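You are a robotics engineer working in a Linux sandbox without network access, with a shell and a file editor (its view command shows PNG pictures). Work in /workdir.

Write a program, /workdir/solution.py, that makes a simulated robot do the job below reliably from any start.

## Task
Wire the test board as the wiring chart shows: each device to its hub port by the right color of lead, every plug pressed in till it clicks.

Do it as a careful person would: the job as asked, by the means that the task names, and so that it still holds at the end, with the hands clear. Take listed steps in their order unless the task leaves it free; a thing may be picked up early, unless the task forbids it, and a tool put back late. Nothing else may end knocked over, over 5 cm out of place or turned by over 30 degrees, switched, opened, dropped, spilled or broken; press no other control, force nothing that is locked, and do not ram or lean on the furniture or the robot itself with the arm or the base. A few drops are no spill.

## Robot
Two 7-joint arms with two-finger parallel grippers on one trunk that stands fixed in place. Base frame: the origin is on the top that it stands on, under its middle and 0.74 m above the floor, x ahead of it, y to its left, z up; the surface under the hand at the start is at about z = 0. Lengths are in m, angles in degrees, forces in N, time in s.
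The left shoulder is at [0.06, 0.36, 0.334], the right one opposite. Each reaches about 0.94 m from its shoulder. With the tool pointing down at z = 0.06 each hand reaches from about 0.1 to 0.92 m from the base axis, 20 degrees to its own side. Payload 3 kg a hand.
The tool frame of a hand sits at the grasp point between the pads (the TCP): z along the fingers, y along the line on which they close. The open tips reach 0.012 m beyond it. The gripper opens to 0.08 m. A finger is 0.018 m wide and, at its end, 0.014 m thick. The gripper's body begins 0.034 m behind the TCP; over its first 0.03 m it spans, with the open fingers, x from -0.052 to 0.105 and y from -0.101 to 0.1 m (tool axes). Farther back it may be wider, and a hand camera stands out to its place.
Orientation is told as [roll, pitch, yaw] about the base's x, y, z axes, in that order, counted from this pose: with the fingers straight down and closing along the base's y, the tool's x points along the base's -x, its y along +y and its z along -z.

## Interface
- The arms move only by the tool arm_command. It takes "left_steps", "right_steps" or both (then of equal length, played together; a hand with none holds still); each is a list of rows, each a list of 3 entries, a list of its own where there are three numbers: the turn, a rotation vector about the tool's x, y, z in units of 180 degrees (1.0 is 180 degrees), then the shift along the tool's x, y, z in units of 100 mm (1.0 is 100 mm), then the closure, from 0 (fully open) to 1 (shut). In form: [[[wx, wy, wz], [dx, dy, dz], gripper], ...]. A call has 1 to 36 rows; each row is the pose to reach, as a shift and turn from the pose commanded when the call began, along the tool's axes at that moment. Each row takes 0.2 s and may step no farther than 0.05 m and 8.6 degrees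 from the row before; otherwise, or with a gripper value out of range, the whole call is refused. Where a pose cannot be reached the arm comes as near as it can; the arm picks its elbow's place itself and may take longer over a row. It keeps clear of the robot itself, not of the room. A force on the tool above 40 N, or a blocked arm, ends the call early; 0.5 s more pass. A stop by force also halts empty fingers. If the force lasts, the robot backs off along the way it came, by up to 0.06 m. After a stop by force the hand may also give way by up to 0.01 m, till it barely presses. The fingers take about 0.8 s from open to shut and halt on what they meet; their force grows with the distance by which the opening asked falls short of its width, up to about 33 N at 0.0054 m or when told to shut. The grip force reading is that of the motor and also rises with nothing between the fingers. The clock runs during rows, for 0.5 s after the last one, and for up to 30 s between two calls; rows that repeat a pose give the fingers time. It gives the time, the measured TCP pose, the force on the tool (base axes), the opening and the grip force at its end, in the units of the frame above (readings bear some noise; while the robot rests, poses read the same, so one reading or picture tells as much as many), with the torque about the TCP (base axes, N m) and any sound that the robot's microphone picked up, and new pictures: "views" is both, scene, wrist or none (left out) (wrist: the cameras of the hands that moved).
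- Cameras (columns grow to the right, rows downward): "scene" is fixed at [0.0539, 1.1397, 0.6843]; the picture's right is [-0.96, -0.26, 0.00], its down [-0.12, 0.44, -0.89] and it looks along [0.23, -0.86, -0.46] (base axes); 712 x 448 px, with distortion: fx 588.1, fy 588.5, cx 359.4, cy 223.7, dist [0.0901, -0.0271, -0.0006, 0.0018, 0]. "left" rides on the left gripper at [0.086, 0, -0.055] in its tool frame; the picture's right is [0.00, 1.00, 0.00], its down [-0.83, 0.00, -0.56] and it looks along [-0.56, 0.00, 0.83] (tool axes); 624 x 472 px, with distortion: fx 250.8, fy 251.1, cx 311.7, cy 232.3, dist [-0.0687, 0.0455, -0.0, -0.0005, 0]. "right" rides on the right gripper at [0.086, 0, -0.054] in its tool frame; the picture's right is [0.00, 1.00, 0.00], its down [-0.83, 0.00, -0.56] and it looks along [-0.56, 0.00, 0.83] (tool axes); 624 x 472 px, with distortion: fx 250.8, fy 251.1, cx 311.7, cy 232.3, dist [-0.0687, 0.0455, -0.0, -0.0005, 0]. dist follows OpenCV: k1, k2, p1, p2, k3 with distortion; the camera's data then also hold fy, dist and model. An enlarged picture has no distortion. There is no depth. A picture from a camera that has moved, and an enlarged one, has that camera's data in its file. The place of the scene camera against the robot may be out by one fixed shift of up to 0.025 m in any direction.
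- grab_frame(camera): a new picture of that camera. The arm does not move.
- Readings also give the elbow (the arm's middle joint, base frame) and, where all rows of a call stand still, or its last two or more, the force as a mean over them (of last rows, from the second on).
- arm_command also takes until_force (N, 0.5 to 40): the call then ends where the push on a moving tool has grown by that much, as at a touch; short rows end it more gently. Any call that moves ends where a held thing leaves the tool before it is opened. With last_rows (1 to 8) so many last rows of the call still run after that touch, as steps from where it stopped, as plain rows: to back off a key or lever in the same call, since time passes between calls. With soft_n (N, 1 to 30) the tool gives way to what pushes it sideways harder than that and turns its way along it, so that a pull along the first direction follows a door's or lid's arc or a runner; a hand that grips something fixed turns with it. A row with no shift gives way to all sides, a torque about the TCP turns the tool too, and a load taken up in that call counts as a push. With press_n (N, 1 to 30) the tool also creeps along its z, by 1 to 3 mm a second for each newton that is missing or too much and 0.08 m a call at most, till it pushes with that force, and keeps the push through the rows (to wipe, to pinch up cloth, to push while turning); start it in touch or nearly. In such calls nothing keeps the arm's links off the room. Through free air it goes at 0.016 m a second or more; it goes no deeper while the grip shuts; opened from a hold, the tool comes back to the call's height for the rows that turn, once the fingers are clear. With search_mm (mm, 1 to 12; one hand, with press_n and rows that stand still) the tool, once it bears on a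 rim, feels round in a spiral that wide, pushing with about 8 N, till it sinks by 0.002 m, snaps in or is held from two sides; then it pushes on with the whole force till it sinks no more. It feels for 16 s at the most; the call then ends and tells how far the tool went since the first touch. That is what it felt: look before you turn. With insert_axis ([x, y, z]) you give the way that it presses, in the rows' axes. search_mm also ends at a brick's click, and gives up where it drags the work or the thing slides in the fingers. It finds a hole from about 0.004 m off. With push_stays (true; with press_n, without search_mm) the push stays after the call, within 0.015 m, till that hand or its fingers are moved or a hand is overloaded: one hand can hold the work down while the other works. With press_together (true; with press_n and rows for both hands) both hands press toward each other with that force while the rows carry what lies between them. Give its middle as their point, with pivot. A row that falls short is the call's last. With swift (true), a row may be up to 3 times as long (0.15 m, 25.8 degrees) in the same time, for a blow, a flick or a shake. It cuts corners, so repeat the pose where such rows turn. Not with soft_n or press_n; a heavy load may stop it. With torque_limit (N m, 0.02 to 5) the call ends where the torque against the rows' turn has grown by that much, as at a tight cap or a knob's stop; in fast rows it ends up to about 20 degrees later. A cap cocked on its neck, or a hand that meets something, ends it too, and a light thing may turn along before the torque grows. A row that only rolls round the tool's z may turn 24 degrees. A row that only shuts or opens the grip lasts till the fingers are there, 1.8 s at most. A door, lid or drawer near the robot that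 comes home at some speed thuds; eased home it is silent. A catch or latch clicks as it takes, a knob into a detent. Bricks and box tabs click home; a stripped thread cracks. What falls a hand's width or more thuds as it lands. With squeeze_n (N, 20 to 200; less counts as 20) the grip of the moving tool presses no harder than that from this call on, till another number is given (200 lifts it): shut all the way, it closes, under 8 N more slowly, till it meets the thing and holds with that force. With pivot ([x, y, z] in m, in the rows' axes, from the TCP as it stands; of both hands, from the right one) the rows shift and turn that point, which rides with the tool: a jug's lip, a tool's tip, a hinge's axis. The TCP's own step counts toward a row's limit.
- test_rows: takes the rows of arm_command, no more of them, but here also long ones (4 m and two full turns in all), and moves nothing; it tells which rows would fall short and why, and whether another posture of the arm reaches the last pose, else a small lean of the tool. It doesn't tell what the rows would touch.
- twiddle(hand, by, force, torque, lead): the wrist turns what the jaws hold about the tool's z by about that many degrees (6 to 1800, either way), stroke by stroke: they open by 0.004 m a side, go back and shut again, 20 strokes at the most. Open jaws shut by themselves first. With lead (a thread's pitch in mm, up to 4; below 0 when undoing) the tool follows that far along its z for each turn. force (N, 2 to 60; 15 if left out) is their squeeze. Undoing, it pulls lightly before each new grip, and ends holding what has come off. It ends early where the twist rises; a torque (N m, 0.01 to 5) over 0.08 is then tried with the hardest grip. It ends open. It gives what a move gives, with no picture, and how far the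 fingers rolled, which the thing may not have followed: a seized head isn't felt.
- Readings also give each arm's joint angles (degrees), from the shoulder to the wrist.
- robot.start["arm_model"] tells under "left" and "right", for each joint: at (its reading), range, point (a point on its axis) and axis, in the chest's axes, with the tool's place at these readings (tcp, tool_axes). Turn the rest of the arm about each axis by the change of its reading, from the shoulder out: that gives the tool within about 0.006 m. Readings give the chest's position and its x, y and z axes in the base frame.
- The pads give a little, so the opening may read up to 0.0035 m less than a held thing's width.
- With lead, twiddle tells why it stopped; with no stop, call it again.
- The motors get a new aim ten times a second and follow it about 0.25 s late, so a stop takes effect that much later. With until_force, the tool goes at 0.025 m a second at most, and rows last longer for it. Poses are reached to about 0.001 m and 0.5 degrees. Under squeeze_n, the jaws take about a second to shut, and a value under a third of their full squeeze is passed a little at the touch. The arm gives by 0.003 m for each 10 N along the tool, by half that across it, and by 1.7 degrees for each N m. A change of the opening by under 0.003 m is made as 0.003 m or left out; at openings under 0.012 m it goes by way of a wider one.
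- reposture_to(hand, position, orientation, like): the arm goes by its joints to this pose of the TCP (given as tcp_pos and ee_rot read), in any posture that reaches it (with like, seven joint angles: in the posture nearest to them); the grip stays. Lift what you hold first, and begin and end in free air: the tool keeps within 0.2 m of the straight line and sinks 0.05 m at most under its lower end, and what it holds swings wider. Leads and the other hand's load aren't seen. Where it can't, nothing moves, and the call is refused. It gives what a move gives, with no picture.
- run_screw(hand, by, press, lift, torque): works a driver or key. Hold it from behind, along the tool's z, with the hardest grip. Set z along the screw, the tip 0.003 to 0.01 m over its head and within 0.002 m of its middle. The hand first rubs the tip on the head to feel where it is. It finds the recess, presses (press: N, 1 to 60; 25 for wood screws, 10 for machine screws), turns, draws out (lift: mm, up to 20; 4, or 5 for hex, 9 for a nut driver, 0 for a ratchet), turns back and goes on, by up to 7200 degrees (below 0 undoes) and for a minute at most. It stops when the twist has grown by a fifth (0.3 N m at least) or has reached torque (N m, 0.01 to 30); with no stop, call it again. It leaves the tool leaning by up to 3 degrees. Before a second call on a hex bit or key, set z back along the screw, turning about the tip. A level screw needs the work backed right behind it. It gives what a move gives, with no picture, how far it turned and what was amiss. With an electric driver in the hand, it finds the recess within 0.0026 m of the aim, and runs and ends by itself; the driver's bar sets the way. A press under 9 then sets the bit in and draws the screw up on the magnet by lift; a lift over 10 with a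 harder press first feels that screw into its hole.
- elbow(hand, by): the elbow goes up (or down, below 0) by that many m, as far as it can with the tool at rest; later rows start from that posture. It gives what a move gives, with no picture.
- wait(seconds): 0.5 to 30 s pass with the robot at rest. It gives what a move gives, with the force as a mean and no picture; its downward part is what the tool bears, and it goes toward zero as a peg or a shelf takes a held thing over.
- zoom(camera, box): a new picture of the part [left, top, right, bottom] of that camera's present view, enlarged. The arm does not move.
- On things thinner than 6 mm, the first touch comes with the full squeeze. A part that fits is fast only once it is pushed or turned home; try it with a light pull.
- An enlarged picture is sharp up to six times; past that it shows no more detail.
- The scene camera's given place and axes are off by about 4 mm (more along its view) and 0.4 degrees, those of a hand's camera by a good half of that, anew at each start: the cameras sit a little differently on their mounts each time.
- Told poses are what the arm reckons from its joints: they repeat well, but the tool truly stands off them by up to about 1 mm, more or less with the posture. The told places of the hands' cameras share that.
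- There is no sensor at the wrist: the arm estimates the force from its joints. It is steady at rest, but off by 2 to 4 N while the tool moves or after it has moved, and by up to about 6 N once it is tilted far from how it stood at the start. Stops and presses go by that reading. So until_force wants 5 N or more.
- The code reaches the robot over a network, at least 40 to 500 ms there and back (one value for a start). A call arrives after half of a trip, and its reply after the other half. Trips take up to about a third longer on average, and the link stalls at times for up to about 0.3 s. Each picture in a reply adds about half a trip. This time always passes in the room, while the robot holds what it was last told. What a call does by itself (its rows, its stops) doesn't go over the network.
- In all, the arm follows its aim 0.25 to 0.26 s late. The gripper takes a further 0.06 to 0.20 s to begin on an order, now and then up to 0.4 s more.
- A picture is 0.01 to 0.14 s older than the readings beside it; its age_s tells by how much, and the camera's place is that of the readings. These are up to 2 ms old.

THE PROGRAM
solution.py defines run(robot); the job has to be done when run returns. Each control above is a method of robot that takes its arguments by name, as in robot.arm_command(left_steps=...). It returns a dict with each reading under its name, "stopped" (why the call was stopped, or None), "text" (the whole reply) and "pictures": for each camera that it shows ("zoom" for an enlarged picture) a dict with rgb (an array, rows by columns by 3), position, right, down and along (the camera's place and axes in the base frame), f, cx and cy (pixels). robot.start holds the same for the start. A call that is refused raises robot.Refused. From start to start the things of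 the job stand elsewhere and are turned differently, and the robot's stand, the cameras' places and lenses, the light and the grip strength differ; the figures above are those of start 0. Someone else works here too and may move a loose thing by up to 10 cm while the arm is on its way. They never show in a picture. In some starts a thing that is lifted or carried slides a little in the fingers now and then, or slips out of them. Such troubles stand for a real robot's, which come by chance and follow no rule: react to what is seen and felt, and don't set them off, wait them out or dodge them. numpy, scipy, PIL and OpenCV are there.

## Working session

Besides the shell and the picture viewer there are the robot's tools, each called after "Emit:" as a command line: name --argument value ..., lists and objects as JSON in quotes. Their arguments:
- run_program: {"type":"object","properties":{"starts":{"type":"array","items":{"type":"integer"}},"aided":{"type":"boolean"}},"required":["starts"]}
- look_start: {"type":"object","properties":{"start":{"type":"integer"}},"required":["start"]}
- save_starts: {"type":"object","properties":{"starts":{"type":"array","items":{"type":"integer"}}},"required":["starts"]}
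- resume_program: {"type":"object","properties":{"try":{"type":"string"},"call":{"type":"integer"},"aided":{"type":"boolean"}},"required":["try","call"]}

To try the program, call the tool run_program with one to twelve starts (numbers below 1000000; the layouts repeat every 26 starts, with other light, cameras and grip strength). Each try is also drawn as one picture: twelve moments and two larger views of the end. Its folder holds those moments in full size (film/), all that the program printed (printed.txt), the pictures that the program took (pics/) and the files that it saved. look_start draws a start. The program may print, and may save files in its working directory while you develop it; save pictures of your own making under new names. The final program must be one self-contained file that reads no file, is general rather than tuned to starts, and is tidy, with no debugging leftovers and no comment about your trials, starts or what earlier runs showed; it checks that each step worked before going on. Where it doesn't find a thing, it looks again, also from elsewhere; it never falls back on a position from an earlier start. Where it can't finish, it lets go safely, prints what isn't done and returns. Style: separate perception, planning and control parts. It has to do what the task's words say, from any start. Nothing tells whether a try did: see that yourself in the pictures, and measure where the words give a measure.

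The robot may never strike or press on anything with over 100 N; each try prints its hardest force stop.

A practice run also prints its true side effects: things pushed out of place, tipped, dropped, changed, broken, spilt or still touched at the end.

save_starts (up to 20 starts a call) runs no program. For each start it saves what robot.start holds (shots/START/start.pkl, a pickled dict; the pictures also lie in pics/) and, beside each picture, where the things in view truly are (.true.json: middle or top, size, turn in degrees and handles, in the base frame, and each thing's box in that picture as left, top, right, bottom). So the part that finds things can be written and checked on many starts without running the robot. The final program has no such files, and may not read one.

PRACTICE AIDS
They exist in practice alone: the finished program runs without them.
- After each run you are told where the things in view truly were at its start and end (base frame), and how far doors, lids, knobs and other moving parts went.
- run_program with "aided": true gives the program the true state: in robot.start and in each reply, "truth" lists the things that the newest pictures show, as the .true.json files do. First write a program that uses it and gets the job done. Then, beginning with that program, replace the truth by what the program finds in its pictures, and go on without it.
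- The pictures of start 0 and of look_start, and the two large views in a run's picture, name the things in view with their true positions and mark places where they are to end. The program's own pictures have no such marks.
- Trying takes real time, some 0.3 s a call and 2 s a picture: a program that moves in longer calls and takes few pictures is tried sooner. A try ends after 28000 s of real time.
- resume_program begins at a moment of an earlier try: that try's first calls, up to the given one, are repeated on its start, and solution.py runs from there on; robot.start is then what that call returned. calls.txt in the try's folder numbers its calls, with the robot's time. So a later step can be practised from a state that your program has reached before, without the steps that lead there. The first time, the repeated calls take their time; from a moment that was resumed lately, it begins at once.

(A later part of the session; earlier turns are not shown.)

View /workdir/view/a.png

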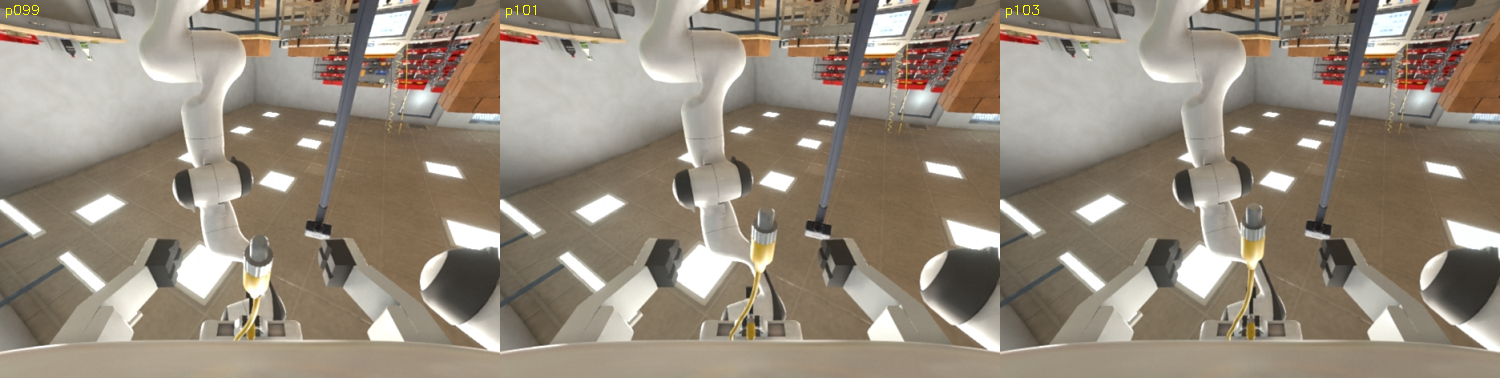

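```bash
cd /workdir; awk '/STEP call 247/,/STEP call 300/' runs/028_start5/log.txt | cut -c1-165 | sed -n 6,48p; for s in 0 7; do echo == $s; grep -B14 "has slid" runs/028_start$s/log.txt | cut -c1-165; done
```

```text
252 t539 rep r [0.3329, 0.0786, 0.1216] [59, 15, -1, 134, 3, 32, -139] F [-0.3, -0.9, 1.2] gap 0.0141   
253 t540 arm r [0.3308, 0.0792, 0.0934] [59, 19, 0, 134, 3, 28, -139] F [0.1, -0.2, 0.5] gap 0.0141   
    pic 53 right call 255
    held right yellow m0.75 tip [ 2.7 -0.2 36.9] axis [ 0.084 -0.001  0.996] err [ 0.   0.5 -0.1] tilt 1/3.6
    cable 147 0.005
    sweep (array([ 0.004 ,  0.0069, -0.    ]), array([-0.0101, -0.0173,  0.    ]))
256 t547 arm r [0.3359, 0.087, 0.0929] [57, 21, 1, 130, 5, 33, -141] F [0.9, -0.9, 1.1] gap 0.0141   
257 t550 arm r [0.3352, 0.0871, 0.0709] [56, 24, 2, 129, 5, 31, -141] F [0.7, -0.6, 1.6] gap 0.0141 {'until_force': 5} stopped in row 10 (right hand): the force on t
    level -0.0001
258 t551 arm r [0.3353, 0.0871, 0.072] [56, 24, 2, 129, 5, 31, -141] F [-0.3, -0.3, 1.4] gap 0.0141   
259 t554 arm r [0.3224, 0.0627, 0.0721] [56, 21, 2, 135, 5, 28, -142] F [0.1, -0.3, 1.3] gap 0.0141 {'until_force': 10}  
260 t555 arm r [0.3316, 0.0796, 0.0763] [55, 22, 3, 131, 5, 30, -142] F [0.0, 0.0, 0.2] gap 0.0141   
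261 t556 arm r [0.3323, 0.0804, 0.0751] [56, 23, 2, 131, 4, 30, -141] F [-0.4, -0.4, 0.1] gap 0.0141   
262 t558 arm r [0.3322, 0.0802, 0.0704] [56, 23, 2, 131, 4, 30, -141] F [-0.4, -0.6, 2.5] gap 0.0141 {'until_force': 6} stopped in row 3 (right hand): the force on t
    touch 0.0099
263 t564 arm r [0.3356, 0.0819, 0.0646] [55, 25, 3, 130, 4, 30, -141] F [-0.7, -1.5, 2.0] gap 0.0141 {'press_n': 15, 'search_mm': 5} stopped in row 3 (right hand): i
    searched 0.0041 [0.0038 0.0018 0.0041]
264 t565 arm r [0.3377, 0.0825, 0.0635] [54, 25, 3, 129, 4, 30, -141] F [-1.2, -5.5, 24.8] gap 0.0141   
    pressed 0.003 [-1.2, -5.5, 24.8] 
265 t567 arm r [0.3395, 0.0826, 0.0577] [54, 26, 3, 129, 3, 29, -140] F [0.6, -9.3, 34.5] gap 0.0141   
    pressed -0.0028 [0.6, -9.3, 34.5] 
266 t568 arm r [0.3356, 0.0819, 0.0674] [54, 24, 4, 130, 3, 30, -140] F [1.4, -0.7, -0.5] gap 0.0141   
267 t570 arm r [0.34, 0.0823, 0.0828] [54, 22, 4, 130, 3, 32, -140] F [-0.2, -0.5, 0.4] gap 0.0141   
268 t571 arm r [0.3316, 0.08, 0.0928] [54, 20, 4, 131, 3, 32, -140] F [0.2, -1.6, 1.4] gap 0.0141   
    pic 54 right call 270
    held right yellow m0.77 tip [-2.2  0.1 31.8] axis [0.032 0.005 0.999] err [-0.8  0.3 -1.3] tilt 12/3.0
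271 t578 arm r [0.3344, 0.0817, 0.0878] [55, 21, 3, 132, 1, 28, -138] F [-0.4, -0.1, 0.9] gap 0.0141   
    pic 55 right call 273
    held right yellow m0.78 tip [-2.7  0.2 31.8] axis [0.016 0.009 1.   ] err [-0.8 -0.1 -1.4] tilt 9/1.0
    cable 155 0.0092
274 t585 arm r [0.3349, 0.0805, 0.0711] [55, 23, 2, 133, 0, 25, -137] F [-1.1, -0.3, 1.4] gap 0.0141   
275 t586 arm r [0.3347, 0.0807, 0.0643] [55, 24, 3, 133, 0, 24, -137] F [-0.1, -0.4, 1.0] gap 0.0141 {'until_force': 6} stopped in row 4 (right hand): the force on t
    touch 0.009
276 t590 arm r [0.3372, 0.0815, 0.059] [55, 25, 3, 132, -1, 24, -136] F [-0.8, -0.8, 1.9] gap 0.0141 {'press_n': 15, 'search_mm': 5} stopped in row 3 (right hand): i
    searched 0.0037 [0.0028 0.0006 0.0037]
277 t592 arm r [0.3377, 0.0819, 0.0584] [54, 25, 3, 132, -1, 24, -137] F [-3.5, -7.3, 22.0] gap 0.0141   
    pressed 0.0031 [-3.5, -7.3, 22.0] 
278 t594 arm r [0.3408, 0.0826, 0.0576] [54, 25, 3, 131, -2, 24, -136] F [0.5, -1.9, 7.9] gap 0.0141  stopped in row 6 (right hand): the force on the tool passed  st
    pressed 0.0023 [0.5, -1.9, 7.9] 
279 t596 arm r [0.3406, 0.0827, 0.0794] [53, 22, 4, 132, -2, 26, -136] F [0.2, 0.9, 0.3] gap 0.0141   stops so far: 1, the hardest at 41 N
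280 t597 arm r [0.3405, 0.0826, 0.0834] [53, 22, 4, 132, -1, 27, -136] F [-1.1, -0.4, -0.1] gap 0.0141   stops so far: 1, the hardest at 41 N
281 t598 arm r [0.3345, 0.0806, 0.0871] [54, 20, 4, 133, -1, 27, -136] F [0.2, -0.6, 0.9] gap 0.0141   stops so far: 1, the hardest at 41 N
    pic 56 right call 283
== 0
    pressed -0.0006 [-3.6, -2.1, 15.8] snap
436 t785 arm r [0.2601, -0.0158, 0.059] [56, 13, 3, 156, -3, 10, -13] F [-1.5, 2.1, 1.8] gap 0.0241   
437 t787 arm r [0.2584, -0.0188, 0.1528] [54, -6, 6, 158, 2, 26, -16] F [-0.7, 1.9, -1.7] gap 0.0241   
STEP call 437 t787 yellow {'left': (array([8.4, 0.1, 1.3]), array([ 0.99, -0.  ,  0.13]))} {5: 'green', 9: 'green', 4: 'purple', 10: 'purple', 0: 'blue', 8: 'blue', 
438 t789 arm r [0.2584, -0.0188, 0.1527] [54, -6, 6, 158, 2, 26, -16] F [-0.7, 1.6, -1.7] gap 0.036   
439 t791 rep r [0.346, -0.3219, 0.3746] [5, -51, 2, 156, 2, 75, -28] F [0.8, -0.8, -1.2] gap 0.036   
440 t793 rep r [0.273, -0.5884, 0.5696] [-45, -40, -2, 120, -1, 100, -44] F [-0.7, 2.4, -3.1] gap 0.036   
441 t796 rep l [0.3472, 0.0552, 0.2347] [24, -7, 6, 148, 58, 64, -83] F [-1.4, 1.3, -0.7] gap 0.014   
442 t798 rep l [0.3617, 0.0428, 0.245] [33, -11, 1, 148, 57, 53, -63] F [-0.5, 2.2, -1.1] gap 0.0136   
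443 t800 rep r [0.3573, -0.2698, 0.4082] [-5, -36, -1, 144, 34, 94, 30] F [-1.3, 0.0, -1.1] gap 0.036   
444 t802 rep r [0.4221, -0.0221, 0.2822] [17, 10, 5, 125, 60, 88, 82] F [-0.8, -1.2, -1.6] gap 0.036   
    pic 99 right call 446
    pic 100 left call 448
    held left yellow m0.83 tip [18.5  0.  -5.5] axis [1.   0.01 0.03] err [ 0.4 -0.3  0.4] tilt 69/68.6
    SETBACK the yellow plug has slid in the left hand
== 7
    pressed -0.0006 [1.7, -3.5, 17.1] snap
577 t1212 arm r [0.2595, -0.0145, 0.0617] [57, 12, 2, 156, -6, 10, 5] F [-0.7, 0.6, 2.3] gap 0.0239   
578 t1214 arm r [0.2564, -0.0162, 0.1555] [56, -7, 5, 158, 0, 27, 1] F [-1.4, 1.1, -0.4] gap 0.0239   
STEP call 578 t1214 yellow {'left': (array([8.4, 0.7, 5.1]), array([ 0.98, -0.01,  0.22]))} {5: 'green', 9: 'green', 0: 'blue', 8: 'blue', 4: 'purple', 10: 'purple',
579 t1216 arm r [0.2564, -0.0161, 0.1554] [56, -7, 5, 158, 0, 27, 1] F [-1.3, 1.3, -0.4] gap 0.0358   
580 t1218 rep r [0.3446, -0.3198, 0.376] [6, -51, 2, 156, 1, 75, -20] F [0.0, 1.7, -2.3] gap 0.0358   
581 t1220 rep r [0.2726, -0.5881, 0.5701] [-45, -40, -1, 120, -1, 100, -44] F [0.2, -0.8, -0.9] gap 0.0358   
582 t1224 rep l [0.3556, 0.0511, 0.2389] [23, -6, 6, 144, 54, 65, -77] F [2.0, -0.7, 2.7] gap 0.0139   
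583 t1225 rep l [0.3614, 0.0437, 0.245] [32, -9, 2, 146, 51, 57, -60] F [2.0, -0.8, 1.2] gap 0.0139   
584 t1228 rep r [0.3553, -0.272, 0.404] [-8, -35, 0, 145, 36, 96, 27] F [-2.0, -0.4, -2.7] gap 0.0358   
585 t1230 rep r [0.4192, -0.0264, 0.2746] [20, 10, 0, 128, 65, 88, 78] F [-1.1, -1.8, -3.0] gap 0.0358   
    pic 167 right call 587
    pic 168 left call 589
    held left yellow m0.73 tip [6.2 1.4 8.1] axis [ 0.884 -0.024  0.466] err [-0.7  1.5 -0.3] tilt 56/54.3
    SETBACK the yellow plug has slid in the left hand
```

```bash
cd /workdir; wc -l src/*.py dev/*.py; cat src/a_head.py src/b_things.py
```

```text
   104 src/a_head.py
   106 src/b_things.py
   495 src/c_perception.py
   193 src/d_planning.py
   367 src/e_planner.py
   589 src/f_control.py
    53 dev/base.py
    10 dev/build.py
    23 dev/e1.py
    31 dev/e2.py
    30 dev/e3.py
    28 dev/e4.py
    13 dev/e5.py
    16 dev/e6.py
    16 dev/geo.py
    61 dev/hooks.py
    53 dev/kin0.py
    18 dev/lay.py
     2 dev/main_full.py
     5 dev/main_survey.py
     4 dev/main_x.py
    19 dev/mont.py
    12 dev/summ.py
  2248 total
"""Wire the test board as its wiring chart shows.

The plugs lie flat and the sockets face up.  So one hand picks a plug up by its nut, the
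other takes it over from behind, stands it upright and presses it in till it snaps.
Lengths are in m, angles in degrees, all in the base frame unless said otherwise.
"""
from copy import copy
from dataclasses import dataclass
from itertools import product

import cv2
import numpy as np
from scipy.optimize import least_squares, linear_sum_assignment
from scipy.spatial.transform import Rotation

HANDS = ("left", "right")
OTHER = {"left": "right", "right": "left"}
SIDEWAYS, UP = np.array([1.0, 0.0, 0.0]), np.array([0.0, 0.0, 1.0])
TOOL_DOWN = np.diag([-1.0, 1.0, -1.0])


class Trouble(Exception):
    """A step did not work out."""


def unit(v):
    v = np.asarray(v, float)
    return v / np.maximum(np.linalg.norm(v, axis=-1, keepdims=True), 1e-12)


def flat(v):
    return np.asarray(v, float) * [1, 1, 0]


def heading(degrees):
    return np.array([np.cos(np.radians(degrees)), np.sin(np.radians(degrees)), 0.0])


def angle_between(a, b):
    return np.degrees(np.arccos(np.clip(np.sum(unit(a) * unit(b), axis=-1), -1, 1)))


def turn(axis, degrees):
    return Rotation.from_rotvec(unit(axis) * np.radians(degrees)).as_matrix()


def roll_pitch_yaw(rotation):
    """Turns about x, y and z that make up a rotation; sound also at a pitch of 90 degrees."""
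    yaw = np.degrees(np.arctan2(rotation[1, 0], rotation[0, 0]))
    rest = turn(UP, -yaw) @ rotation
    roll, pitch = np.degrees([np.arctan2(-rest[1, 2], rest[1, 1]), np.arctan2(-rest[2, 0], rest[0, 0])])
    return [float(roll), float(pitch), float(yaw)]


def pose_of(rotation, position):
    pose = np.eye(4)
    pose[:3, :3], pose[:3, 3] = rotation, position
    return pose


def axes_from(z, x):
    """The rotation with this z axis whose x axis is as near to x as it can be."""
    z = unit(z)
    x = unit(np.asarray(x, float) - np.dot(x, z) * z)
    return np.column_stack([x, np.cross(z, x), z])


def place(pose, points):
    return np.asarray(points, float) @ pose[:3, :3].T + pose[:3, 3]


def unplace(pose, points):
    return (np.asarray(points, float) - pose[:3, 3]) @ pose[:3, :3]


def shifted(pose, shift):
    return pose_of(pose[:3, :3], pose[:3, 3] + shift)


def backed_off(pose, distance):
    return shifted(pose, -distance * pose[:3, 2])


def pose_step(a, b):
    """Rotation vector (rad) and shift that lead from pose a to pose b, in a's axes."""
    return Rotation.from_matrix(a[:3, :3].T @ b[:3, :3]).as_rotvec(), unplace(a, b[:3, 3])


def pose_between(a, b, share):
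    spin, shift = pose_step(a, b)
    return a @ pose_of(Rotation.from_rotvec(spin * share).as_matrix(), shift * share)


def box_grid(low, high, spacing):
    """Points that fill a box, its faces included."""
    ticks = [np.linspace(a, b, int(np.ceil((b - a) / spacing - 1e-6)) + 1) for a, b in zip(low, high)]
    return np.stack(np.meshgrid(*ticks, indexing="ij"), -1).reshape(-1, 3)


def balls(centres, radius):
    centres = np.reshape(centres, (-1, 3))
    return np.column_stack([centres, np.broadcast_to(radius, len(centres))])


# ======================================================================================
# The things of the job
# ======================================================================================

LEAD_HUES = {"red": 2, "yellow": 49, "green": 136, "blue": 221, "purple": 268}
HUB_HUE, SENSOR_HUE = 30, 180
CABLE_RADIUS = 0.002
CABLE_LENGTH = 0.29

# A plug from its tip backward: (from, to, radius there, radius here, coloured).
PLUG_PARTS = (
    (0.0020, 0.0105, 0.0043, 0.0043, False),
    (0.0105, 0.0200, 0.0070, 0.0070, False),
    (0.0200, 0.0395, 0.0070, 0.0070, True),
    (0.0395, 0.0430, 0.0070, 0.0043, True),
    (0.0430, 0.0530, 0.0043, 0.0027, True),
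    (0.0530, 0.0620, CABLE_RADIUS, CABLE_RADIUS, True),
)
PIN_LENGTH, BODY_MIDDLE, PLUG_LENGTH, PLUG_RADIUS = 0.0105, 0.031, 0.053, 0.0075


@dataclass
class Plug:
    tip: np.ndarray
    axis: np.ndarray  # from the cable toward the tip
    match: float = 0.0  # how well the pictures agree with this pose, 0 to 1

    def at(self, behind_tip):
        return self.tip - np.multiply.outer(behind_tip, self.axis)

    @property
    def middle(self):
        return self.at(BODY_MIDDLE)

    def placed(self, pose):
        return Plug(place(pose, self.tip), pose[:3, :3] @ self.axis, self.match)

    def seen_from(self, pose):
        return self.placed(np.linalg.inv(pose))

    def outline(self):
        corners = box_grid([-0.008, -0.008, -PLUG_LENGTH], [0.008, 0.008, 0.0], 1)
        return place(pose_of(axes_from(self.axis, np.roll(self.axis, 1) * [1, -1, 1] + 0.1), self.tip), corners)

    def balls(self):
        return balls(self.at(np.array([0.005, 0.016, 0.026, 0.036, 0.048])), [0.005, 0.008, 0.008, 0.008, 0.005])


class Board:
    """Its frame lies on the hub's face amid the ports: x toward the devices, y toward port 1."""

    FACE_HEIGHT = 0.034
    HUB_SIZE = (0.046, 0.206)
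    PORTS = np.array([[0.0, 0.032 * (2.5 - i), 0.0] for i in range(6)])
    SOCKETS = np.array([[0.072, 0.08 * (2 - i), 0.0] for i in range(5)])
    RING_RADII = (0.0095, 0.0065)
    PLATE = ((-0.041, -0.206, -0.034), (0.15, 0.206, -0.028))
    HUB = ((-0.032, -0.103, -0.028), (0.015, 0.103, 0.0))
    DEVICES = tuple(((0.041, y - 0.028, -0.028), (0.142, y + 0.028, 0.0)) for y in SOCKETS[:, 1])
    KNOBS = tuple(((0.118 - r, y - r, 0.0), (0.118 + r, y + r, h)) for y, r, h in
                  zip(SOCKETS[:, 1], (0.019, 0.018, 0.011, 0.014, 0.018), (0.022, 0.038, 0.022, 0.030, 0.014)))

    def __init__(self, origin, yaw):
        self.yaw = yaw
        self.pose = pose_of(turn(UP, yaw), origin)
        self.holes = place(self.pose, np.vstack([self.PORTS, self.SOCKETS]))
        self.middle = place(self.pose, [0.04, 0.0, 0.0])

    def device_hole(self, device):
        return len(self.PORTS) + device

    def holes_of(self, wire):
        return [wire.port, self.device_hole(wire.device)]

    def outlines(self, boxes):
        return [place(self.pose, list(product(*zip(low, high)))) for low, high in boxes]


class Chart:
    """Its frame lies on the table under its middle: x away from the reader, y to the left."""

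    HALF_WIDTH, HALF_DEPTH, HEIGHT, LEAN = 0.21, 0.098, 0.265, 0.58
    BAR = ((-0.1425, 0.084), (0.1425, 0.122))
    PORT_DOTS = tuple((0.046 * (2.5 - i), 0.1127) for i in range(6))
    DEVICE_DOTS = tuple((0.0757 * (2 - i), 0.1973) for i in range(5))

    def __init__(self, x, y, yaw):
        self.pose = pose_of(turn(UP, yaw), [x, y, 0.0])

    def on_face(self, points):
        y, z = np.reshape(points, (-1, 2)).T
        return place(self.pose, np.column_stack([self.LEAN * z - 0.0985, y, z]))

    def outline(self):
        foot = place(self.pose, [[self.HALF_DEPTH, side * self.HALF_WIDTH, 0.0] for side in (-1, 1)])
        face = self.on_face(list(product((-self.HALF_WIDTH, self.HALF_WIDTH), (0.0, self.HEIGHT))))
        return np.vstack([face, foot])


@dataclass
class Wire:
    colour: str
    device: int
    port: int
```

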